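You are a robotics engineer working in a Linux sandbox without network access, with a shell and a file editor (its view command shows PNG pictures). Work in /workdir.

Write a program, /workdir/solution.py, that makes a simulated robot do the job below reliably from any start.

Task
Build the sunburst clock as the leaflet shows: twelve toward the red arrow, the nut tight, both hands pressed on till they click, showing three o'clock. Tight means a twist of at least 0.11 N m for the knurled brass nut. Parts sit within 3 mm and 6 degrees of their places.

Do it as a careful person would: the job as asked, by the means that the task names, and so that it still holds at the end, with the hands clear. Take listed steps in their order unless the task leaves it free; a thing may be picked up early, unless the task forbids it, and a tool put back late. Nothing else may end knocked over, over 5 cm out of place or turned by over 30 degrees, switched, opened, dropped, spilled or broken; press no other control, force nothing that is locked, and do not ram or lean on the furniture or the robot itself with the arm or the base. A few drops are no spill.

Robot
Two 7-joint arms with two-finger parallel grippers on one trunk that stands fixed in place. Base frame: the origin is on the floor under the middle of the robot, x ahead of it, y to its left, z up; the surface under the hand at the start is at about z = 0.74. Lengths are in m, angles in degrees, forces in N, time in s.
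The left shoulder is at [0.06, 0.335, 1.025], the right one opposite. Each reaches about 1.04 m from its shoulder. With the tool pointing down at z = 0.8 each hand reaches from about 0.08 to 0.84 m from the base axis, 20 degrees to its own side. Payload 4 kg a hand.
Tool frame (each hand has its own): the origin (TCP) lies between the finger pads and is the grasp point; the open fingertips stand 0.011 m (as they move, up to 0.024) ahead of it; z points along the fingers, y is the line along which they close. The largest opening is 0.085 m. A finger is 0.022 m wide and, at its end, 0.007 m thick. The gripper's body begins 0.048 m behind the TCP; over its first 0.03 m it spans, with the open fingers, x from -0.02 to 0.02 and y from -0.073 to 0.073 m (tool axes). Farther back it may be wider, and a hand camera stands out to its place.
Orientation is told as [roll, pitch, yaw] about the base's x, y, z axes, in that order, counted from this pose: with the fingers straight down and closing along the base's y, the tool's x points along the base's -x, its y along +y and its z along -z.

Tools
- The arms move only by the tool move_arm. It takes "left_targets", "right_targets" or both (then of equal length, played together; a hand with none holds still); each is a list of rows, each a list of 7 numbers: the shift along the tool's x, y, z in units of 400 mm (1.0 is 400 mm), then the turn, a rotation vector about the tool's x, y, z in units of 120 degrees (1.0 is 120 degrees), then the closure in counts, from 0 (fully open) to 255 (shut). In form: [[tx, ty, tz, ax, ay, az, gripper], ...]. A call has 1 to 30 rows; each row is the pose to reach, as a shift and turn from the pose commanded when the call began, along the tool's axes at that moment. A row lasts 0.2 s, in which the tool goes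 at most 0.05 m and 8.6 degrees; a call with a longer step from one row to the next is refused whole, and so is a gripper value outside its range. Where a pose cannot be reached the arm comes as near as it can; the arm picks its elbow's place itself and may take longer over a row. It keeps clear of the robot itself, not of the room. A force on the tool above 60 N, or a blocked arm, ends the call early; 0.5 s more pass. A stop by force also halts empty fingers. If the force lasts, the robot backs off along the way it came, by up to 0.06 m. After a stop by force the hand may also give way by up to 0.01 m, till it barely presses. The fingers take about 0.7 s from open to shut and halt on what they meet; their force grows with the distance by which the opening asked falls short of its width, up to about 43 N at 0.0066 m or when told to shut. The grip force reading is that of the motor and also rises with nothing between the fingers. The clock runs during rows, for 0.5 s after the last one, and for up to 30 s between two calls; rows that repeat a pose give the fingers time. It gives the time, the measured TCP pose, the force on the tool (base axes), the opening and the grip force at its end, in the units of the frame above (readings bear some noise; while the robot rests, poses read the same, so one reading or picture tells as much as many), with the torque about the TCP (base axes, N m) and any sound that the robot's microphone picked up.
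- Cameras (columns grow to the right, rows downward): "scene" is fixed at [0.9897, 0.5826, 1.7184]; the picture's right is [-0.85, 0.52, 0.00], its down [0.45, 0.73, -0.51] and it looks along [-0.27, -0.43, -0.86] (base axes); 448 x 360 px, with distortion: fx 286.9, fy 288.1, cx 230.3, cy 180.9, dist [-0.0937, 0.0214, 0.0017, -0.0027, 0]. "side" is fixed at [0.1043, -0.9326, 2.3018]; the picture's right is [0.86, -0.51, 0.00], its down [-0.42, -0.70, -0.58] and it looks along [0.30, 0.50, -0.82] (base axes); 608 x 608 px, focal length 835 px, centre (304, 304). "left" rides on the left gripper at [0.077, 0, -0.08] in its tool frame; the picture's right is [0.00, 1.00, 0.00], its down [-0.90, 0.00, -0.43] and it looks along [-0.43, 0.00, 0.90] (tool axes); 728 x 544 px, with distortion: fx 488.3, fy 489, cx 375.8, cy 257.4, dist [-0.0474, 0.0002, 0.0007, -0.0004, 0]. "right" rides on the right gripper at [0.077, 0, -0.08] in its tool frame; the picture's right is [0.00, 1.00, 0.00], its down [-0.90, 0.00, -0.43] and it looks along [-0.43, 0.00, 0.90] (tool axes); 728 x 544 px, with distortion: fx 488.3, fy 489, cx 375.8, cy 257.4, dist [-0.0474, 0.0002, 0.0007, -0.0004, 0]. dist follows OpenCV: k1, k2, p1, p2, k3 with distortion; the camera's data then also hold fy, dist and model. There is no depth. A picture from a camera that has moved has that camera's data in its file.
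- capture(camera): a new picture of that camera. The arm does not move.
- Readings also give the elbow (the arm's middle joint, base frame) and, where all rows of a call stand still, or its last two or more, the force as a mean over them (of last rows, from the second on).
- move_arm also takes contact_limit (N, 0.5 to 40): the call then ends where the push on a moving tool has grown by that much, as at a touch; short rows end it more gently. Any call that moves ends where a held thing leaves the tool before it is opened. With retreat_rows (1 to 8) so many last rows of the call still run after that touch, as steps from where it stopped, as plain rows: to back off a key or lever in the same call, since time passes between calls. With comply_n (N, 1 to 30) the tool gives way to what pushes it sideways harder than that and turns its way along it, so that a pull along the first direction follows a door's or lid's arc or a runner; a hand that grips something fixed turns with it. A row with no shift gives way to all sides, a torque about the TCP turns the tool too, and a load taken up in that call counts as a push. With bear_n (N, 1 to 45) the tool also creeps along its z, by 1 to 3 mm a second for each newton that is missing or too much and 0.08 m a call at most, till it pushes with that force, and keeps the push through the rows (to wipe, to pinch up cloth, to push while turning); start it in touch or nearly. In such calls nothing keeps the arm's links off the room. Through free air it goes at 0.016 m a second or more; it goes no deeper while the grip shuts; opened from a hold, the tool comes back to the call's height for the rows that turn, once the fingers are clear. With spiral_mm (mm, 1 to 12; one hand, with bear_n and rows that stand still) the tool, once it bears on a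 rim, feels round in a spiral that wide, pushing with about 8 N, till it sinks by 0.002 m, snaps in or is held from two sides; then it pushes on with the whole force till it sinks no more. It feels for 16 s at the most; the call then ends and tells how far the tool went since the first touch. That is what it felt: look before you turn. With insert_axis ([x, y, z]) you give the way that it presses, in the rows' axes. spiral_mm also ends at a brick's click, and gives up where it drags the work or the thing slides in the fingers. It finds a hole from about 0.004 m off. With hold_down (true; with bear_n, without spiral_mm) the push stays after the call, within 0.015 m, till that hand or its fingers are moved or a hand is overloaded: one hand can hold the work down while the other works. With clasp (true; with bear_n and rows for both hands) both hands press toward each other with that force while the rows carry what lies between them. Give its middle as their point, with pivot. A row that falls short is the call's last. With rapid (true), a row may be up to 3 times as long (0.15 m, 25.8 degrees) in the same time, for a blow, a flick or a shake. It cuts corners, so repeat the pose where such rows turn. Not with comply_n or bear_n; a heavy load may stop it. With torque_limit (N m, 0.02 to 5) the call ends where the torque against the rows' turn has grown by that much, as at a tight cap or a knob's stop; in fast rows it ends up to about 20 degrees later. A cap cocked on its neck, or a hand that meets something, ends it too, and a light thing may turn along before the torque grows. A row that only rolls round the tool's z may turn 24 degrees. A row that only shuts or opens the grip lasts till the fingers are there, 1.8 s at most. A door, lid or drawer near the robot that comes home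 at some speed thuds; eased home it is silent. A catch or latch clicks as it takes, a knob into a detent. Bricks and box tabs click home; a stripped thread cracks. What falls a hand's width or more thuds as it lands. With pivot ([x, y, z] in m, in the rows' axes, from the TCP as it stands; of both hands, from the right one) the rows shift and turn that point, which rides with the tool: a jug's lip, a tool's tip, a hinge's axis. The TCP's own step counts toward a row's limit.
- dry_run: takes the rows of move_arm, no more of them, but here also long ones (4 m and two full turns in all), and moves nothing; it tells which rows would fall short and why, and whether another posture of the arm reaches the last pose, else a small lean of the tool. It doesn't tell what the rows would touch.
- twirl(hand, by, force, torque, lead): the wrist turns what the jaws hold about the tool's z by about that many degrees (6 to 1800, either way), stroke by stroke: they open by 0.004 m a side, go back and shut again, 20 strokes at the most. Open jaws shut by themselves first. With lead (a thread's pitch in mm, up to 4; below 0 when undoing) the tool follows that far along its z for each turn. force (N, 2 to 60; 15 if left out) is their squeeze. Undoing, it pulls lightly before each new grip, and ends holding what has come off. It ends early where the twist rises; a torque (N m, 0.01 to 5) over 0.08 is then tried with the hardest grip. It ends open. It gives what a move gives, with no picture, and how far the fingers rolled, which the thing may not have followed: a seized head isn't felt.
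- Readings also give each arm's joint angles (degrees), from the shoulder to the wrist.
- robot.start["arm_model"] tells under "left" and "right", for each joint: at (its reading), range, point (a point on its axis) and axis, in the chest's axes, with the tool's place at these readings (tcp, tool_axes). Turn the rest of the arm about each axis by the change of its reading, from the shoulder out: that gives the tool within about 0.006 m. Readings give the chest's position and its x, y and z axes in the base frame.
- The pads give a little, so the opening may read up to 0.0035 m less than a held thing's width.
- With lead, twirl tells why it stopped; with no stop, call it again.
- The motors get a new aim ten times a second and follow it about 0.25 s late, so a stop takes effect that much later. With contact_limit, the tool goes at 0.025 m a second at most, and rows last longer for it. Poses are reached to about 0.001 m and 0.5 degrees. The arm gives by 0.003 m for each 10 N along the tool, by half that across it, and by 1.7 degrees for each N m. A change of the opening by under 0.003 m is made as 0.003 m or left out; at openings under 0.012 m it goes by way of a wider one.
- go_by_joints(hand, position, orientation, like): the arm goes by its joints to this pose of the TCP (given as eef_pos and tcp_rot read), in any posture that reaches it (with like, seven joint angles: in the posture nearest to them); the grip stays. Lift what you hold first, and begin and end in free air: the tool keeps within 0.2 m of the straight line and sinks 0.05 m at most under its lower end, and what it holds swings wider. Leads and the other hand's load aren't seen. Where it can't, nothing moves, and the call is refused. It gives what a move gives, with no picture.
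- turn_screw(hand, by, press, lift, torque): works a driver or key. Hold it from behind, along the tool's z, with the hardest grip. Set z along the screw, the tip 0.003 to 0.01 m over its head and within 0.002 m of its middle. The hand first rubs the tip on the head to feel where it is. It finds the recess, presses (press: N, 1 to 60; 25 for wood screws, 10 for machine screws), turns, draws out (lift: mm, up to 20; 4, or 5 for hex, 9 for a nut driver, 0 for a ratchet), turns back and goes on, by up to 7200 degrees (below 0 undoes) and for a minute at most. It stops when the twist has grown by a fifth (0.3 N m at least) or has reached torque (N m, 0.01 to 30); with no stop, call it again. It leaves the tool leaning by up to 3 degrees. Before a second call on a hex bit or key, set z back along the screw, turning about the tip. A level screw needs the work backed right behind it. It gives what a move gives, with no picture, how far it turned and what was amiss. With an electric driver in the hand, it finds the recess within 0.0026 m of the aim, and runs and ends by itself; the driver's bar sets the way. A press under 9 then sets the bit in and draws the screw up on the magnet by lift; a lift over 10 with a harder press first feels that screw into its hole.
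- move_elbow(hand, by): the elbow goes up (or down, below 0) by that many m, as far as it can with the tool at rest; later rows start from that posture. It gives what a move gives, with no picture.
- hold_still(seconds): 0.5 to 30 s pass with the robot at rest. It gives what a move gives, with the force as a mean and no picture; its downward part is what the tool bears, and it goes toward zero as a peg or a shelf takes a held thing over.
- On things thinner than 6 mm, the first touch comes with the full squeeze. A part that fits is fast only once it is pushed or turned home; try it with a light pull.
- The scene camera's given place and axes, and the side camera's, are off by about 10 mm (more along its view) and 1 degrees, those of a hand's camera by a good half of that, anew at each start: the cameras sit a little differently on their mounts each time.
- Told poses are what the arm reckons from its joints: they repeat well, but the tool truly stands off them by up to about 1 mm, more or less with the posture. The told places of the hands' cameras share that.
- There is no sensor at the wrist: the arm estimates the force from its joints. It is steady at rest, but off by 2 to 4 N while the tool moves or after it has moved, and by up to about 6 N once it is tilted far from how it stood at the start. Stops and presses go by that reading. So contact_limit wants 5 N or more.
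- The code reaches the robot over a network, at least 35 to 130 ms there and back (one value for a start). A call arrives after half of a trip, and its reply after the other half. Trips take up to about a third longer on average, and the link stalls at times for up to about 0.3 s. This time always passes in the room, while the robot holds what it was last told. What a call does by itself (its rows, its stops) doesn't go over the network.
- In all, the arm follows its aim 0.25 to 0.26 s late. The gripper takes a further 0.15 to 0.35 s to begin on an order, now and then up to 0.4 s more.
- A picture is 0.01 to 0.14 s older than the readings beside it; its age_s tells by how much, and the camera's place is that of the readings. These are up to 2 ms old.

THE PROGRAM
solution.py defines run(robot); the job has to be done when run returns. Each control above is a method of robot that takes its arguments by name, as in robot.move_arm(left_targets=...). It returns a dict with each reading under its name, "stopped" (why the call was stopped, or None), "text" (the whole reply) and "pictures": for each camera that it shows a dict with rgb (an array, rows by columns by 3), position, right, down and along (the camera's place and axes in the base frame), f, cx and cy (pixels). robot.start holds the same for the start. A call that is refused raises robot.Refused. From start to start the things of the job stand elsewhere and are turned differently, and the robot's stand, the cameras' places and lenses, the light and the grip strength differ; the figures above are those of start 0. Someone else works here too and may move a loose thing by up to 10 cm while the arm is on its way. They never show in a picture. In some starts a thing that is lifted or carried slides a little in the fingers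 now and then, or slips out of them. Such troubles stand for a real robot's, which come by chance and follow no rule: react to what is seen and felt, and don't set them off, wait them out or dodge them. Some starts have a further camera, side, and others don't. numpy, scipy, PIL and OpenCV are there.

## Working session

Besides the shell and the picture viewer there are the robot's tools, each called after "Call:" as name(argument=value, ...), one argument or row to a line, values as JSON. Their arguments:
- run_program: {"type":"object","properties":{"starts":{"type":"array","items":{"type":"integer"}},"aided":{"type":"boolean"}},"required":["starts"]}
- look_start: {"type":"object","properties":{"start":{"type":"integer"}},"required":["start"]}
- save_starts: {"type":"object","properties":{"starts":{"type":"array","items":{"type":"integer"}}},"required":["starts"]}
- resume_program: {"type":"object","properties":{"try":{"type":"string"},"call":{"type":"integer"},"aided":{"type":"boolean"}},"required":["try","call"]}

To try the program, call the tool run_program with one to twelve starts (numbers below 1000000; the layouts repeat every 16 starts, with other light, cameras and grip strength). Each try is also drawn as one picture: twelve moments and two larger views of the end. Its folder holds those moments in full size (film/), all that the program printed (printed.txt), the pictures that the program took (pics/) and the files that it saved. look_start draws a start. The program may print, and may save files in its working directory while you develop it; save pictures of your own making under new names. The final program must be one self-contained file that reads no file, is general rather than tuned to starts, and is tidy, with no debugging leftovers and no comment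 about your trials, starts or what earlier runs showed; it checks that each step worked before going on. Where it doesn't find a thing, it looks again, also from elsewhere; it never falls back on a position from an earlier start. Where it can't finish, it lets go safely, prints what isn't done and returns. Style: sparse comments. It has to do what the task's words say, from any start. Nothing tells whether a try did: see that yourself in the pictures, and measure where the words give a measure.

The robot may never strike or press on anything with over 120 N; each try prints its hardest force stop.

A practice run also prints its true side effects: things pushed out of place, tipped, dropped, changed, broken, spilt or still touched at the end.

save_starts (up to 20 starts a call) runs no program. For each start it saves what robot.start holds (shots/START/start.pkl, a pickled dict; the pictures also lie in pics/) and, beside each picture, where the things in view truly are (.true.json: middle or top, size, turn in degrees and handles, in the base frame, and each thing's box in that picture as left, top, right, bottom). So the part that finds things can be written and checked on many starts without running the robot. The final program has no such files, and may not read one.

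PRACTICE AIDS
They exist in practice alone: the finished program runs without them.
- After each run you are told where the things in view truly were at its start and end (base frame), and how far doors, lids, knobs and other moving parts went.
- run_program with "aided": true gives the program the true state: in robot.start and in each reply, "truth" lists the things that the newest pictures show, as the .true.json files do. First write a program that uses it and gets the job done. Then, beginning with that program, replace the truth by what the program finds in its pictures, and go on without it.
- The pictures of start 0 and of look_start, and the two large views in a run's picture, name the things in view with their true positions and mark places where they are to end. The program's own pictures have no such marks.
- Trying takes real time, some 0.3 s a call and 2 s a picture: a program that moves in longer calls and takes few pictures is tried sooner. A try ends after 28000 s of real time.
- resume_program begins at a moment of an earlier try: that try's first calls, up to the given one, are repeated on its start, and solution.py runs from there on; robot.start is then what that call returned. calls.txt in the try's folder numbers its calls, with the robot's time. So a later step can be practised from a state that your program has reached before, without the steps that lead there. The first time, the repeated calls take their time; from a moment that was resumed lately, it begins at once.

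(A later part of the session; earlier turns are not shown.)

Call:
run_program(
  starts=[1,2,4,5,6,7,9,10,11,12,14,15],
  aided=true,
)

```text
start 1: the program ran to its end; ended at 801 s after 438 calls; force stops 0; side effects: none; picture: runs/022_start1/film.png
truly, at the start (base frame, m): long gold ray middle [0.621, 0.472, 0.758], turned -104.0 degrees; long gold ray middle [0.608, 0.421, 0.758], turned -104.0 degrees; long gold ray middle [0.596, 0.371, 0.758], turned -104.0 degrees; long gold ray middle [0.584, 0.32, 0.758], turned -104.0 degrees; short brown ray middle [0.578, -0.143, 0.758], turned -96.0 degrees; short brown ray middle [0.573, -0.194, 0.758], turned -96.0 degrees; short brown ray middle [0.568, -0.246, 0.758], turned -96.0 degrees; short brown ray middle [0.563, -0.298, 0.758], turned -96.0 degrees; clock dial middle [0.763, 0.253, 0.747], turned 110.0 degrees; plaited bezel middle [0.785, -0.202, 0.746], turned 49.0 degrees; knurled brass nut middle [0.581, 0.164, 0.744], turned 158.0 degrees; short red hand middle [0.663, -0.404, 0.744], turned -152.0 degrees; long black hand middle [0.531, -0.415, 0.744], turned -106.0 degrees; ray rest middle [0.568, -0.22, 0.749], turned -96.0 degrees; clock hub middle [0.695, 0.05, 0.778], turned -90.0 degrees; ray rest middle [0.6, 0.396, 0.749], turned -104.0 degrees
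truly, at the end (base frame, m): long gold ray middle [0.694, 0.148, 0.764], turned 2.0 degrees; long gold ray middle [0.697, -0.05, 0.766], turned -178.0 degrees; long gold ray middle [0.595, 0.048, 0.765], turned 91.0 degrees; long gold ray middle [0.794, 0.049, 0.766], turned -90.0 degrees; short brown ray middle [0.754, -0.009, 0.765], turned -135.0 degrees; short brown ray middle [0.753, 0.109, 0.766], turned -42.0 degrees; short brown ray middle [0.636, -0.011, 0.765], turned 136.0 degrees; short brown ray middle [0.636, 0.108, 0.767], turned 44.0 degrees; clock dial middle [0.695, 0.05, 0.784], turned -91.0 degrees; plaited bezel middle [0.694, 0.05, 0.784], turned 90.0 degrees; knurled brass nut middle [0.695, 0.049, 0.795], turned -107.0 degrees; short red hand middle [0.841, -0.118, 0.744], turned -85.0 degrees; long black hand middle [0.531, -0.415, 0.744], turned -106.0 degrees; ray rest middle [0.6, 0.399, 0.749], turned -104.0 degrees; ray rest middle [0.568, -0.22, 0.749], turned -95.0 degrees; clock hub middle [0.695, 0.049, 0.778], turned -90.0 degrees
491.8 ! slid bezel [ 1.8  0.6 -0.9] 1
solution.py:404: RuntimeWarning: invalid value encountered in divide
  drops = sink * angles / angles[-1]
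721.4 Trying again: move_arm was refused: NaN is not a number from -3.75 to 3.75
727.0 ! slid red [-0.3 -0.7 -4. ] 30
774.0 Trying again: a part cannot be turned (short red hand)
800.7 Trying again: a part cannot be turned (short red hand)
800.7 Not done: a step did not succeed

start 2: the program ran to its end; ended at 764 s after 444 calls; force stops 0; side effects: none; picture: runs/022_start2/film.png
truly, at the start (base frame, m): long gold ray middle [0.565, 0.403, 0.758], turned -57.0 degrees; long gold ray middle [0.594, 0.36, 0.758], turned -57.0 degrees; long gold ray middle [0.622, 0.316, 0.758], turned -57.0 degrees; long gold ray middle [0.65, 0.273, 0.758], turned -57.0 degrees; short brown ray middle [0.566, -0.215, 0.758], turned -95.0 degrees; short brown ray middle [0.561, -0.267, 0.758], turned -95.0 degrees; short brown ray middle [0.556, -0.318, 0.758], turned -95.0 degrees; short brown ray middle [0.552, -0.37, 0.758], turned -95.0 degrees; clock dial middle [0.822, 0.373, 0.747], turned -78.0 degrees; plaited bezel middle [0.716, -0.146, 0.746], turned 20.0 degrees; knurled brass nut middle [0.64, 0.491, 0.744], turned -169.0 degrees; short red hand middle [0.878, -0.013, 0.744], turned -45.0 degrees; long black hand middle [0.76, -0.282, 0.744], turned 106.0 degrees; ray rest middle [0.606, 0.337, 0.749], turned -57.0 degrees; ray rest middle [0.556, -0.292, 0.749], turned -95.0 degrees; clock hub middle [0.695, 0.05, 0.778], turned -90.0 degrees
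truly, at the end (base frame, m): long gold ray middle [0.696, 0.149, 0.764], turned -1.0 degrees; long gold ray middle [0.696, -0.049, 0.766], turned -178.0 degrees; long gold ray middle [0.596, 0.049, 0.765], turned 92.0 degrees; long gold ray middle [0.794, 0.05, 0.766], turned -89.0 degrees; short brown ray middle [0.754, 0.108, 0.766], turned -47.0 degrees; short brown ray middle [0.636, 0.109, 0.767], turned 46.0 degrees; short brown ray middle [0.637, -0.009, 0.765], turned 137.0 degrees; short brown ray middle [0.753, -0.009, 0.765], turned -136.0 degrees; clock dial middle [0.695, 0.05, 0.784], turned -90.0 degrees; plaited bezel middle [0.695, 0.05, 0.784], turned 137.0 degrees; knurled brass nut middle [0.695, 0.05, 0.795], turned 163.0 degrees; short red hand middle [0.905, -0.017, 0.744], turned -85.0 degrees; long black hand middle [0.76, -0.282, 0.744], turned 106.0 degrees; ray rest middle [0.604, 0.338, 0.749], turned -57.0 degrees; clock hub middle [0.695, 0.05, 0.778], turned -90.0 degrees; ray rest middle [0.555, -0.294, 0.749], turned -95.0 degrees
solution.py:404: RuntimeWarning: invalid value encountered in divide
  drops = sink * angles / angles[-1]
694.1 Trying again: move_arm was refused: NaN is not a number from -3.75 to 3.75
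699.7 ! slid red [-1.4 -1.  -3.3] 33
741.8 Trying again: a part cannot be turned (short red hand)
763.5 Trying again: a part cannot be turned (short red hand)
763.5 Not done: a step did not succeed

start 4: the program ran to its end; ended at 80 s after 44 calls; force stops 0; side effects: none; picture: runs/022_start4/film.png
truly, at the start (base frame, m): long gold ray middle [0.601, 0.449, 0.758], turned -83.0 degrees; long gold ray middle [0.607, 0.397, 0.758], turned -83.0 degrees; long gold ray middle [0.613, 0.345, 0.758], turned -83.0 degrees; long gold ray middle [0.619, 0.294, 0.758], turned -83.0 degrees; short brown ray middle [0.639, -0.096, 0.758], turned -90.0 degrees; short brown ray middle [0.64, -0.148, 0.758], turned -90.0 degrees; short brown ray middle [0.64, -0.2, 0.758], turned -90.0 degrees; short brown ray middle [0.641, -0.252, 0.758], turned -90.0 degrees; clock dial middle [0.77, 0.407, 0.747], turned -146.0 degrees; plaited bezel middle [0.795, -0.12, 0.746], turned 36.0 degrees; knurled brass nut middle [0.501, 0.431, 0.744], turned 129.0 degrees; short red hand middle [0.576, 0.097, 0.744], turned -15.0 degrees; long black hand middle [0.767, -0.309, 0.744], turned -1.0 degrees; ray rest middle [0.638, -0.174, 0.749], turned -90.0 degrees; ray rest middle [0.607, 0.371, 0.749], turned -83.0 degrees; clock hub middle [0.695, 0.15, 0.778], turned -90.0 degrees
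truly, at the end (base frame, m): long gold ray middle [0.601, 0.449, 0.758], turned -83.0 degrees; long gold ray middle [0.607, 0.397, 0.758], turned -83.0 degrees; long gold ray middle [0.613, 0.345, 0.758], turned -83.0 degrees; long gold ray middle [0.619, 0.294, 0.758], turned -83.0 degrees; short brown ray middle [0.639, -0.096, 0.758], turned -90.0 degrees; short brown ray middle [0.64, -0.148, 0.758], turned -90.0 degrees; short brown ray middle [0.64, -0.2, 0.758], turned -90.0 degrees; short brown ray middle [0.641, -0.252, 0.758], turned -90.0 degrees; clock dial middle [0.77, 0.407, 0.747], turned -146.0 degrees; plaited bezel middle [0.795, -0.12, 0.746], turned 36.0 degrees; knurled brass nut middle [0.501, 0.431, 0.744], turned 129.0 degrees; short red hand middle [0.576, 0.097, 0.744], turned -15.0 degrees; long black hand middle [0.767, -0.309, 0.744], turned -1.0 degrees; clock hub middle [0.695, 0.15, 0.778], turned -90.0 degrees; ray rest middle [0.607, 0.371, 0.749], turned -83.0 degrees; ray rest middle [0.638, -0.174, 0.749], turned -90.0 degrees
79.7 Not done: the left arm did not get where it was sent

start 5: the program ran to its end; ended at 952 s after 495 calls; force stops 0; side effects: ck minute on the floor; picture: runs/022_start5/film.png
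truly, at the start (base frame, m): long gold ray middle [0.642, 0.389, 0.758], turned -75.0 degrees; long gold ray middle [0.656, 0.339, 0.758], turned -75.0 degrees; long gold ray middle [0.67, 0.289, 0.758], turned -75.0 degrees; long gold ray middle [0.684, 0.239, 0.758], turned -75.0 degrees; short brown ray middle [0.595, -0.183, 0.758], turned -90.0 degrees; short brown ray middle [0.595, -0.235, 0.758], turned -90.0 degrees; short brown ray middle [0.595, -0.287, 0.758], turned -90.0 degrees; short brown ray middle [0.595, -0.339, 0.758], turned -90.0 degrees; clock dial middle [0.879, 0.293, 0.747], turned 153.0 degrees; plaited bezel middle [0.745, -0.258, 0.746], turned 105.0 degrees; knurled brass nut middle [0.61, 0.069, 0.744], turned -97.0 degrees; short red hand middle [0.594, 0.0, 0.744], turned 62.0 degrees; long black hand middle [0.631, -0.064, 0.744], turned -69.0 degrees; ray rest middle [0.592, -0.261, 0.749], turned -90.0 degrees; ray rest middle [0.66, 0.313, 0.749], turned -75.0 degrees; clock hub middle [0.745, 0.05, 0.778], turned -90.0 degrees
truly, at the end (base frame, m): long gold ray middle [0.743, 0.149, 0.764], turned 0.0 degrees; long gold ray middle [0.645, 0.049, 0.765], turned 91.0 degrees; long gold ray middle [0.744, -0.048, 0.766], turned -180.0 degrees; long gold ray middle [0.843, 0.05, 0.766], turned -89.0 degrees; short brown ray middle [0.803, -0.009, 0.765], turned -136.0 degrees; short brown ray middle [0.803, 0.11, 0.766], turned -45.0 degrees; short brown ray middle [0.686, 0.109, 0.767], turned 45.0 degrees; short brown ray middle [0.685, -0.009, 0.765], turned 135.0 degrees; clock dial middle [0.745, 0.051, 0.784], turned -90.0 degrees; plaited bezel middle [0.744, 0.052, 0.784], turned -179.0 degrees; knurled brass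 nut middle [0.744, 0.05, 0.795], turned -52.0 degrees; short red hand middle [0.715, -0.162, 0.744], turned -173.0 degrees; long black hand middle [0.368, -0.226, 0.005], turned -22.0 degrees; ray rest middle [0.592, -0.258, 0.749], turned -90.0 degrees; clock hub middle [0.744, 0.05, 0.778], turned -90.0 degrees; leaflet middle [1.01, -0.038, 0.873], turned -98.0 degrees
93.0 Trying again: the grip missed (nut)
170.4 ! slid long [ 1.5  1.7 -0.3] 90
204.9 ! slid long [ 2.4 -0.3 -0.2] 89
369.2 ! slid short [21.1  0.2 -1.7] 157
371.0 Trying again: a ray met something in front of its hole
373.9 ! slid short [  9.2   0.3 -10.5] 127
solution.py:404: RuntimeWarning: invalid value encountered in divide
  drops = sink * angles / angles[-1]
948.3 Trying again: move_arm was refused: NaN is not a number from -3.75 to 3.75
952.4 Not done: a part slipped from the fingers (short red hand)

start 6: the program ran to its end; ended at 728 s after 425 calls; force stops 0; side effects: none; picture: runs/022_start6/film.png
truly, at the start (base frame, m): long gold ray middle [0.673, 0.285, 0.758], turned -92.0 degrees; long gold ray middle [0.671, 0.233, 0.758], turned -92.0 degrees; long gold ray middle [0.669, 0.181, 0.758], turned -92.0 degrees; long gold ray middle [0.666, 0.129, 0.758], turned -92.0 degrees; short brown ray middle [0.581, -0.283, 0.758], turned -89.0 degrees; short brown ray middle [0.582, -0.335, 0.758], turned -89.0 degrees; short brown ray middle [0.583, -0.387, 0.758], turned -89.0 degrees; short brown ray middle [0.583, -0.439, 0.758], turned -89.0 degrees; clock dial middle [0.827, 0.138, 0.747], turned 123.0 degrees; plaited bezel middle [0.796, -0.231, 0.746], turned -173.0 degrees; knurled brass nut middle [0.597, 0.349, 0.744], turned -53.0 degrees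; short red hand middle [0.567, -0.186, 0.744], turned 157.0 degrees; long black hand middle [0.671, -0.442, 0.744], turned -156.0 degrees; ray rest middle [0.58, -0.361, 0.749], turned -89.0 degrees; ray rest middle [0.667, 0.207, 0.749], turned -92.0 degrees; clock hub middle [0.695, -0.05, 0.778], turned -90.0 degrees
truly, at the end (base frame, m): long gold ray middle [0.693, 0.048, 0.764], turned 2.0 degrees; long gold ray middle [0.595, -0.053, 0.765], turned 93.0 degrees; long gold ray middle [0.695, -0.15, 0.766], turned -179.0 degrees; long gold ray middle [0.794, -0.053, 0.766], turned -93.0 degrees; short brown ray middle [0.753, 0.008, 0.766], turned -45.0 degrees; short brown ray middle [0.635, -0.11, 0.765], turned 133.0 degrees; short brown ray middle [0.754, -0.11, 0.765], turned -135.0 degrees; short brown ray middle [0.635, 0.007, 0.767], turned 46.0 degrees; clock dial middle [0.695, -0.052, 0.784], turned -90.0 degrees; plaited bezel middle [0.694, -0.052, 0.784], turned -151.0 degrees; knurled brass nut middle [0.695, -0.051, 0.795], turned 177.0 degrees; short red hand middle [0.901, -0.111, 0.744], turned -102.0 degrees; long black hand middle [0.671, -0.442, 0.744], turned -156.0 degrees; clock hub middle [0.695, -0.051, 0.778], turned -90.0 degrees; ray rest middle [0.579, -0.363, 0.749], turned -89.0 degrees
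solution.py:404: RuntimeWarning: invalid value encountered in divide
  drops = sink * angles / angles[-1]
663.3 Trying again: move_arm was refused: NaN is not a number from -3.75 to 3.75
669.1 ! slid red [-1.7 -2.5  0.7] 27
702.7 Trying again: a part cannot be turned (short red hand)
727.8 Trying again: a part cannot be turned (short red hand)
727.8 Not done: a step did not succeed

start 7: the program ran to its end; ended at 811 s after 451 calls; force stops 0; side effects: none; picture: runs/022_start7/film.png
truly, at the start (base frame, m): long gold ray middle [0.607, 0.392, 0.758], turned -99.0 degrees; long gold ray middle [0.598, 0.341, 0.758], turned -99.0 degrees; long gold ray middle [0.59, 0.289, 0.758], turned -99.0 degrees; long gold ray middle [0.582, 0.238, 0.758], turned -99.0 degrees; short brown ray middle [0.594, -0.172, 0.758], turned -92.0 degrees; short brown ray middle [0.592, -0.224, 0.758], turned -92.0 degrees; short brown ray middle [0.59, -0.276, 0.758], turned -92.0 degrees; short brown ray middle [0.588, -0.328, 0.758], turned -92.0 degrees; clock dial middle [0.815, 0.267, 0.747], turned 46.0 degrees; plaited bezel middle [0.76, -0.41, 0.746], turned -132.0 degrees; knurled brass nut middle [0.748, 0.478, 0.744], turned 168.0 degrees; short red hand middle [0.662, -0.173, 0.744], turned -99.0 degrees; long black hand middle [0.781, -0.094, 0.744], turned 63.0 degrees; ray rest middle [0.589, -0.25, 0.749], turned -92.0 degrees; ray rest middle [0.592, 0.315, 0.749], turned -99.0 degrees; clock hub middle [0.695, 0.05, 0.778], turned -90.0 degrees
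truly, at the end (base frame, m): long gold ray middle [0.693, 0.149, 0.764], turned 3.0 degrees; long gold ray middle [0.695, -0.049, 0.766], turned -179.0 degrees; long gold ray middle [0.596, 0.049, 0.765], turned 90.0 degrees; long gold ray middle [0.793, 0.049, 0.766], turned -90.0 degrees; short brown ray middle [0.753, -0.009, 0.765], turned -136.0 degrees; short brown ray middle [0.753, 0.108, 0.766], turned -47.0 degrees; short brown ray middle [0.636, -0.009, 0.765], turned 137.0 degrees; short brown ray middle [0.636, 0.109, 0.767], turned 43.0 degrees; clock dial middle [0.694, 0.05, 0.784], turned -90.0 degrees; plaited bezel middle [0.695, 0.05, 0.784], turned -81.0 degrees; knurled brass nut middle [0.694, 0.05, 0.795], turned 77.0 degrees; short red hand middle [0.672, -0.166, 0.744], turned -93.0 degrees; long black hand middle [0.781, -0.094, 0.744], turned 63.0 degrees; clock hub middle [0.694, 0.05, 0.778], turned -90.0 degrees; ray rest middle [0.591, 0.311, 0.749], turned -98.0 degrees; ray rest middle [0.588, -0.251, 0.749], turned -92.0 degrees
491.4 Trying again: a part slipped from the fingers (nut)
solution.py:404: RuntimeWarning: invalid value encountered in divide
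  drops = sink * angles / angles[-1]
730.5 Trying again: move_arm was refused: NaN is not a number from -3.75 to 3.75
736.0 ! slid red [-1.2  0.  -1.8] 10
782.8 Trying again: a part cannot be turned (short red hand)
810.9 Trying again: a part cannot be turned (short red hand)
810.9 Not done: a step did not succeed

start 9: the program ran to its end; ended at 817 s after 462 calls; force stops 0; side effects: none; picture: runs/022_start9/film.png
truly, at the start (base frame, m): long gold ray middle [0.627, 0.392, 0.758], turned -103.0 degrees; long gold ray middle [0.615, 0.342, 0.758], turned -103.0 degrees; long gold ray middle [0.603, 0.291, 0.758], turned -103.0 degrees; long gold ray middle [0.591, 0.241, 0.758], turned -103.0 degrees; short brown ray middle [0.533, -0.101, 0.758], turned -90.0 degrees; short brown ray middle [0.533, -0.153, 0.758], turned -90.0 degrees; short brown ray middle [0.532, -0.205, 0.758], turned -90.0 degrees; short brown ray middle [0.532, -0.257, 0.758], turned -90.0 degrees; clock dial middle [0.793, 0.206, 0.747], turned -171.0 degrees; plaited bezel middle [0.773, -0.174, 0.746], turned -61.0 degrees; knurled brass nut middle [0.829, 0.298, 0.744], turned 89.0 degrees; short red hand middle [0.524, -0.031, 0.744], turned 102.0 degrees; long black hand middle [0.629, -0.432, 0.744], turned -118.0 degrees; ray rest middle [0.53, -0.179, 0.749], turned -90.0 degrees; ray rest middle [0.607, 0.317, 0.749], turned -103.0 degrees; clock hub middle [0.695, 0.05, 0.778], turned -90.0 degrees
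truly, at the end (base frame, m): long gold ray middle [0.696, 0.148, 0.764], turned 0.0 degrees; long gold ray middle [0.697, -0.05, 0.766], turned -180.0 degrees; long gold ray middle [0.596, 0.047, 0.765], turned 93.0 degrees; long gold ray middle [0.794, 0.048, 0.766], turned -90.0 degrees; short brown ray middle [0.637, 0.108, 0.767], turned 44.0 degrees; short brown ray middle [0.636, -0.01, 0.765], turned 136.0 degrees; short brown ray middle [0.754, -0.01, 0.765], turned -135.0 degrees; short brown ray middle [0.754, 0.108, 0.766], turned -45.0 degrees; clock dial middle [0.696, 0.049, 0.784], turned -91.0 degrees; plaited bezel middle [0.695, 0.049, 0.784], turned -44.0 degrees; knurled brass nut middle [0.696, 0.049, 0.795], turned -15.0 degrees; short red hand middle [0.696, 0.036, 0.805], turned -90.0 degrees; long black hand middle [0.85, 0.218, 0.744], turned -96.0 degrees; clock hub middle [0.696, 0.049, 0.778], turned -90.0 degrees; ray rest middle [0.529, -0.182, 0.749], turned -90.0 degrees; ray rest middle [0.606, 0.317, 0.749], turned -103.0 degrees
solution.py:404: RuntimeWarning: invalid value encountered in divide
  drops = sink * angles / angles[-1]
728.9 Trying again: move_arm was refused: NaN is not a number from -3.75 to 3.75
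733.9 ! slid black [ 0.2  0.1 -4.2] 9
784.0 Trying again: a part cannot be turned (long black hand)
816.4 Trying again: a part cannot be turned (long black hand)
816.4 Not done: a step did not succeed

start 10: the program ran to its end; ended at 736 s after 421 calls; force stops 0; side effects: none; picture: runs/022_start10/film.png
truly, at the start (base frame, m): long gold ray middle [0.656, 0.345, 0.758], turned -97.0 degrees; long gold ray middle [0.649, 0.293, 0.758], turned -97.0 degrees; long gold ray middle [0.643, 0.242, 0.758], turned -97.0 degrees; long gold ray middle [0.637, 0.19, 0.758], turned -97.0 degrees; short brown ray middle [0.568, -0.275, 0.758], turned -91.0 degrees; short brown ray middle [0.568, -0.327, 0.758], turned -91.0 degrees; short brown ray middle [0.567, -0.379, 0.758], turned -91.0 degrees; short brown ray middle [0.566, -0.431, 0.758], turned -91.0 degrees; clock dial middle [0.867, 0.168, 0.747], turned 164.0 degrees; plaited bezel middle [0.743, -0.273, 0.746], turned 9.0 degrees; knurled brass nut middle [0.816, 0.04, 0.744], turned 41.0 degrees; short red hand middle [0.613, -0.492, 0.744], turned 145.0 degrees; long black hand middle [0.585, -0.189, 0.744], turned 34.0 degrees; ray rest middle [0.565, -0.353, 0.749], turned -91.0 degrees; ray rest middle [0.644, 0.268, 0.749], turned -97.0 degrees; clock hub middle [0.695, -0.05, 0.778], turned -90.0 degrees
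truly, at the end (base frame, m): long gold ray middle [0.697, 0.049, 0.764], turned -3.0 degrees; long gold ray middle [0.596, -0.049, 0.765], turned 89.0 degrees; long gold ray middle [0.695, -0.149, 0.766], turned -180.0 degrees; long gold ray middle [0.794, -0.05, 0.766], turned -89.0 degrees; short brown ray middle [0.754, 0.008, 0.766], turned -43.0 degrees; short brown ray middle [0.635, -0.108, 0.765], turned 132.0 degrees; short brown ray middle [0.754, -0.109, 0.765], turned -135.0 degrees; short brown ray middle [0.638, 0.009, 0.767], turned 44.0 degrees; clock dial middle [0.695, -0.05, 0.784], turned -91.0 degrees; plaited bezel middle [0.694, -0.05, 0.784], turned 1.0 degrees; knurled brass nut middle [0.695, -0.05, 0.795], turned -33.0 degrees; short red hand middle [0.72, -0.263, 0.744], turned -91.0 degrees; long black hand middle [0.585, -0.189, 0.744], turned 34.0 degrees; clock hub middle [0.695, -0.05, 0.778], turned -91.0 degrees; leaflet middle [1.004, -0.147, 0.873], turned -90.0 degrees; ray rest middle [0.564, -0.353, 0.749], turned -91.0 degrees
109.1 ! slid long [ 1.   0.4 -1.7] 90
218.5 ! slid long [-1.7  0.  -0.9] 91
solution.py:404: RuntimeWarning: invalid value encountered in divide
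  drops = sink * angles / angles[-1]
677.9 Trying again: move_arm was refused: NaN is not a number from -3.75 to 3.75
714.3 Trying again: a part cannot be turned (short red hand)
735.5 Trying again: a part cannot be turned (short red hand)
735.5 Not done: a step did not succeed

start 11: the program ran to its end; ended at 494 s after 302 calls; force stops 0; side effects: none; picture: runs/022_start11/film.png
truly, at the start (base frame, m): long gold ray middle [0.623, 0.567, 0.758], turned -74.0 degrees; long gold ray middle [0.638, 0.517, 0.758], turned -74.0 degrees; long gold ray middle [0.653, 0.467, 0.758], turned -74.0 degrees; long gold ray middle [0.667, 0.417, 0.758], turned -74.0 degrees; short brown ray middle [0.614, -0.081, 0.758], turned -98.0 degrees; short brown ray middle [0.607, -0.133, 0.758], turned -98.0 degrees; short brown ray middle [0.6, -0.184, 0.758], turned -98.0 degrees; short brown ray middle [0.593, -0.236, 0.758], turned -98.0 degrees; clock dial middle [0.874, 0.335, 0.747], turned -147.0 degrees; plaited bezel middle [0.874, -0.142, 0.746], turned 70.0 degrees; knurled brass nut middle [0.583, 0.265, 0.744], turned -58.0 degrees; short red hand middle [0.686, 0.011, 0.744], turned -106.0 degrees; long black hand middle [0.758, -0.32, 0.744], turned -126.0 degrees; ray rest middle [0.601, -0.158, 0.749], turned -98.0 degrees; ray rest middle [0.643, 0.491, 0.749], turned -74.0 degrees
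truly, at the end (base frame, m): long gold ray middle [0.746, 0.248, 0.764], turned -1.0 degrees; long gold ray middle [0.747, 0.051, 0.766], turned -179.0 degrees; long gold ray middle [0.647, 0.15, 0.765], turned 88.0 degrees; long gold ray middle [0.844, 0.148, 0.766], turned -91.0 degrees; short brown ray middle [0.805, 0.091, 0.765], turned -134.0 degrees; short brown ray middle [0.687, 0.208, 0.767], turned 45.0 degrees; short brown ray middle [0.804, 0.208, 0.766], turned -43.0 degrees; short brown ray middle [0.687, 0.09, 0.765], turned 135.0 degrees; clock dial middle [0.746, 0.148, 0.785], turned -90.0 degrees; plaited bezel middle [0.918, -0.068, 0.746], turned 70.0 degrees; knurled brass nut middle [0.583, 0.265, 0.744], turned -58.0 degrees; short red hand middle [0.686, 0.011, 0.744], turned -106.0 degrees; long black hand middle [0.758, -0.32, 0.744], turned -126.0 degrees; ray rest middle [0.642, 0.489, 0.749], turned -74.0 degrees; ray rest middle [0.601, -0.159, 0.749], turned -98.0 degrees
442.6 Trying again: the grip missed (bezel)
471.1 Trying again: a part is out of reach (bezel)
494.1 Trying again: a part is out of reach (bezel)
494.1 Not done: a step did not succeed

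start 12: the program ran to its end; ended at 791 s after 448 calls; force stops 0; side effects: none; picture: runs/022_start12/film.png
truly, at the start (base frame, m): long gold ray middle [0.632, 0.383, 0.758], turned -101.0 degrees; long gold ray middle [0.622, 0.332, 0.758], turned -101.0 degrees; long gold ray middle [0.613, 0.281, 0.758], turned -101.0 degrees; long gold ray middle [0.603, 0.23, 0.758], turned -101.0 degrees; short brown ray middle [0.551, -0.222, 0.758], turned -87.0 degrees; short brown ray middle [0.554, -0.274, 0.758], turned -87.0 degrees; short brown ray middle [0.557, -0.326, 0.758], turned -87.0 degrees; short brown ray middle [0.56, -0.378, 0.758], turned -87.0 degrees; clock dial middle [0.837, 0.348, 0.747], turned 176.0 degrees; plaited bezel middle [0.749, -0.224, 0.746], turned -72.0 degrees; knurled brass nut middle [0.861, 0.456, 0.744], turned -154.0 degrees; short red hand middle [0.569, -0.016, 0.744], turned -132.0 degrees; long black hand middle [0.705, -0.056, 0.744], turned -111.0 degrees; ray rest middle [0.615, 0.307, 0.749], turned -101.0 degrees; clock hub middle [0.695, 0.05, 0.778], turned -90.0 degrees; ray rest middle [0.553, -0.3, 0.749], turned -87.0 degrees
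truly, at the end (base frame, m): long gold ray middle [0.696, 0.149, 0.764], turned 1.0 degrees; long gold ray middle [0.697, -0.05, 0.766], turned -178.0 degrees; long gold ray middle [0.597, 0.048, 0.765], turned 91.0 degrees; long gold ray middle [0.795, 0.049, 0.766], turned -90.0 degrees; short brown ray middle [0.755, -0.01, 0.765], turned -135.0 degrees; short brown ray middle [0.755, 0.108, 0.766], turned -46.0 degrees; short brown ray middle [0.637, -0.01, 0.765], turned 137.0 degrees; short brown ray middle [0.637, 0.108, 0.767], turned 45.0 degrees; clock dial middle [0.696, 0.049, 0.784], turned -90.0 degrees; plaited bezel middle [0.695, 0.049, 0.784], turned -31.0 degrees; knurled brass nut middle [0.696, 0.049, 0.795], turned 179.0 degrees; short red hand middle [0.696, 0.036, 0.805], turned -90.0 degrees; long black hand middle [0.717, 0.049, 0.813], turned -90.0 degrees; ray rest middle [0.552, -0.3, 0.749], turned -87.0 degrees; ray rest middle [0.614, 0.308, 0.749], turned -101.0 degrees
790.9 DONE

start 14: the program ran to its end; ended at 730 s after 414 calls; force stops 0; side effects: none; picture: runs/022_start14/film.png
truly, at the start (base frame, m): long gold ray middle [0.565, 0.329, 0.758], turned -88.0 degrees; long gold ray middle [0.567, 0.277, 0.758], turned -88.0 degrees; long gold ray middle [0.568, 0.225, 0.758], turned -88.0 degrees; long gold ray middle [0.57, 0.173, 0.758], turned -88.0 degrees; short brown ray middle [0.586, -0.261, 0.758], turned -94.0 degrees; short brown ray middle [0.582, -0.313, 0.758], turned -94.0 degrees; short brown ray middle [0.579, -0.365, 0.758], turned -94.0 degrees; short brown ray middle [0.576, -0.417, 0.758], turned -94.0 degrees; clock dial middle [0.787, 0.145, 0.747], turned -120.0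 degrees; plaited bezel middle [0.771, -0.273, 0.746], turned 16.0 degrees; knurled brass nut middle [0.642, 0.106, 0.744], turned 166.0 degrees; short red hand middle [0.753, -0.513, 0.744], turned -177.0 degrees; long black hand middle [0.505, -0.338, 0.744], turned -176.0 degrees; ray rest middle [0.578, -0.339, 0.749], turned -94.0 degrees; ray rest middle [0.565, 0.251, 0.749], turned -88.0 degrees
truly, at the end (base frame, m): long gold ray middle [0.696, 0.049, 0.764], turned -2.0 degrees; long gold ray middle [0.696, -0.149, 0.766], turned -178.0 degrees; long gold ray middle [0.597, -0.05, 0.765], turned 90.0 degrees; long gold ray middle [0.794, -0.05, 0.766], turned -90.0 degrees; short brown ray middle [0.754, 0.008, 0.766], turned -46.0 degrees; short brown ray middle [0.636, -0.108, 0.765], turned 133.0 degrees; short brown ray middle [0.754, -0.109, 0.765], turned -134.0 degrees; short brown ray middle [0.638, 0.009, 0.767], turned 42.0 degrees; clock dial middle [0.696, -0.05, 0.784], turned -90.0 degrees; plaited bezel middle [0.696, -0.05, 0.784], turned 90.0 degrees; knurled brass nut middle [0.695, -0.05, 0.795], turned 103.0 degrees; short red hand middle [0.905, -0.108, 0.744], turned -96.0 degrees; long black hand middle [0.505, -0.338, 0.744], turned -176.0 degrees; clock hub middle [0.695, -0.05, 0.778], turned -90.0 degrees; ray rest middle [0.564, 0.251, 0.749], turned -88.0 degrees; ray rest middle [0.577, -0.342, 0.749], turned -94.0 degrees
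solution.py:404: RuntimeWarning: invalid value encountered in divide
  drops = sink * angles / angles[-1]
663.3 Trying again: move_arm was refused: NaN is not a number from -3.75 to 3.75
668.9 ! slid red [ 0.3 -2.2  1. ] 25
704.1 Trying again: a part cannot be turned (short red hand)
729.9 Trying again: a part cannot be turned (short red hand)
729.9 Not done: a step did not succeed

start 15: the program ran to its end; ended at 517 s after 335 calls; force stops 0; side effects: none; picture: runs/022_start15/film.png
truly, at the start (base frame, m): long gold ray middle [0.556, 0.405, 0.758], turned -80.0 degrees; long gold ray middle [0.565, 0.354, 0.758], turned -80.0 degrees; long gold ray middle [0.574, 0.302, 0.758], turned -80.0 degrees; long gold ray middle [0.583, 0.251, 0.758], turned -80.0 degrees; short brown ray middle [0.534, -0.173, 0.758], turned -90.0 degrees; short brown ray middle [0.533, -0.225, 0.758], turned -90.0 degrees; short brown ray middle [0.533, -0.277, 0.758], turned -90.0 degrees; short brown ray middle [0.532, -0.329, 0.758], turned -90.0 degrees; clock dial middle [0.762, 0.244, 0.747], turned 10.0 degrees; plaited bezel middle [0.783, -0.178, 0.746], turned 60.0 degrees; knurled brass nut middle [0.591, -0.024, 0.744], turned 91.0 degrees; short red hand middle [0.567, -0.098, 0.744], turned 122.0 degrees; long black hand middle [0.636, -0.35, 0.744], turned -10.0 degrees; ray rest middle [0.567, 0.327, 0.749], turned -80.0 degrees; ray rest middle [0.53, -0.251, 0.749], turned -90.0 degrees; clock hub middle [0.695, 0.0, 0.778], turned -90.0 degrees
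truly, at the end (base frame, m): long gold ray middle [0.697, 0.099, 0.764], turned -2.0 degrees; long gold ray middle [0.693, -0.099, 0.766], turned 178.0 degrees; long gold ray middle [0.596, 0.001, 0.765], turned 89.0 degrees; long gold ray middle [0.794, -0.002, 0.766], turned -90.0 degrees; short brown ray middle [0.756, 0.059, 0.766], turned -45.0 degrees; short brown ray middle [0.753, -0.059, 0.765], turned -134.0 degrees; short brown ray middle [0.638, 0.06, 0.767], turned 45.0 degrees; short brown ray middle [0.636, -0.058, 0.765], turned 135.0 degrees; clock dial middle [0.695, 0.0, 0.785], turned -91.0 degrees; plaited bezel middle [0.695, -0.001, 0.784], turned 88.0 degrees; knurled brass nut middle [0.591, -0.024, 0.744], turned 91.0 degrees; short red hand middle [0.567, -0.098, 0.744], turned 122.0 degrees; long black hand middle [0.636, -0.35, 0.744], turned -10.0 degrees; clock hub middle [0.695, 0.0, 0.778], turned -91.0 degrees; ray rest middle [0.565, 0.327, 0.749], turned -80.0 degrees; ray rest middle [0.53, -0.246, 0.749], turned -90.0 degrees
305.0 ! slid short [-1.8  0.3 -0.6] 91
339.4 ! slid short [-1.6 -1.2 -0.5] 90
476.6 Trying again: a part is out of reach (nut)
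495.6 Trying again: a part is out of reach (nut)
516.9 Trying again: a part is out of reach (nut)
516.9 Not done: a step did not succeed
```

```bash
cd /workdir; wc -l src/* dev/*.py; nproc; free -g
```

```text
  254 src/a_geom.py
   36 src/b_view.py
  158 src/c_arm.py
  435 src/e_job.py
   97 dev/aided.py
  171 dev/base.py
   13 dev/exp_common.py
   22 dev/kin.py
   60 dev/lib0.py
   95 dev/lib1.py
   67 dev/log.py
   11 dev/mont.py
   27 dev/ov.py
   40 dev/plantest.py
   76 dev/vis0.py
 1562 total
2
               total        used        free      shared  buff/cache   available
Mem:               3           0           3           0           0           3
Swap:              0           0           0
```

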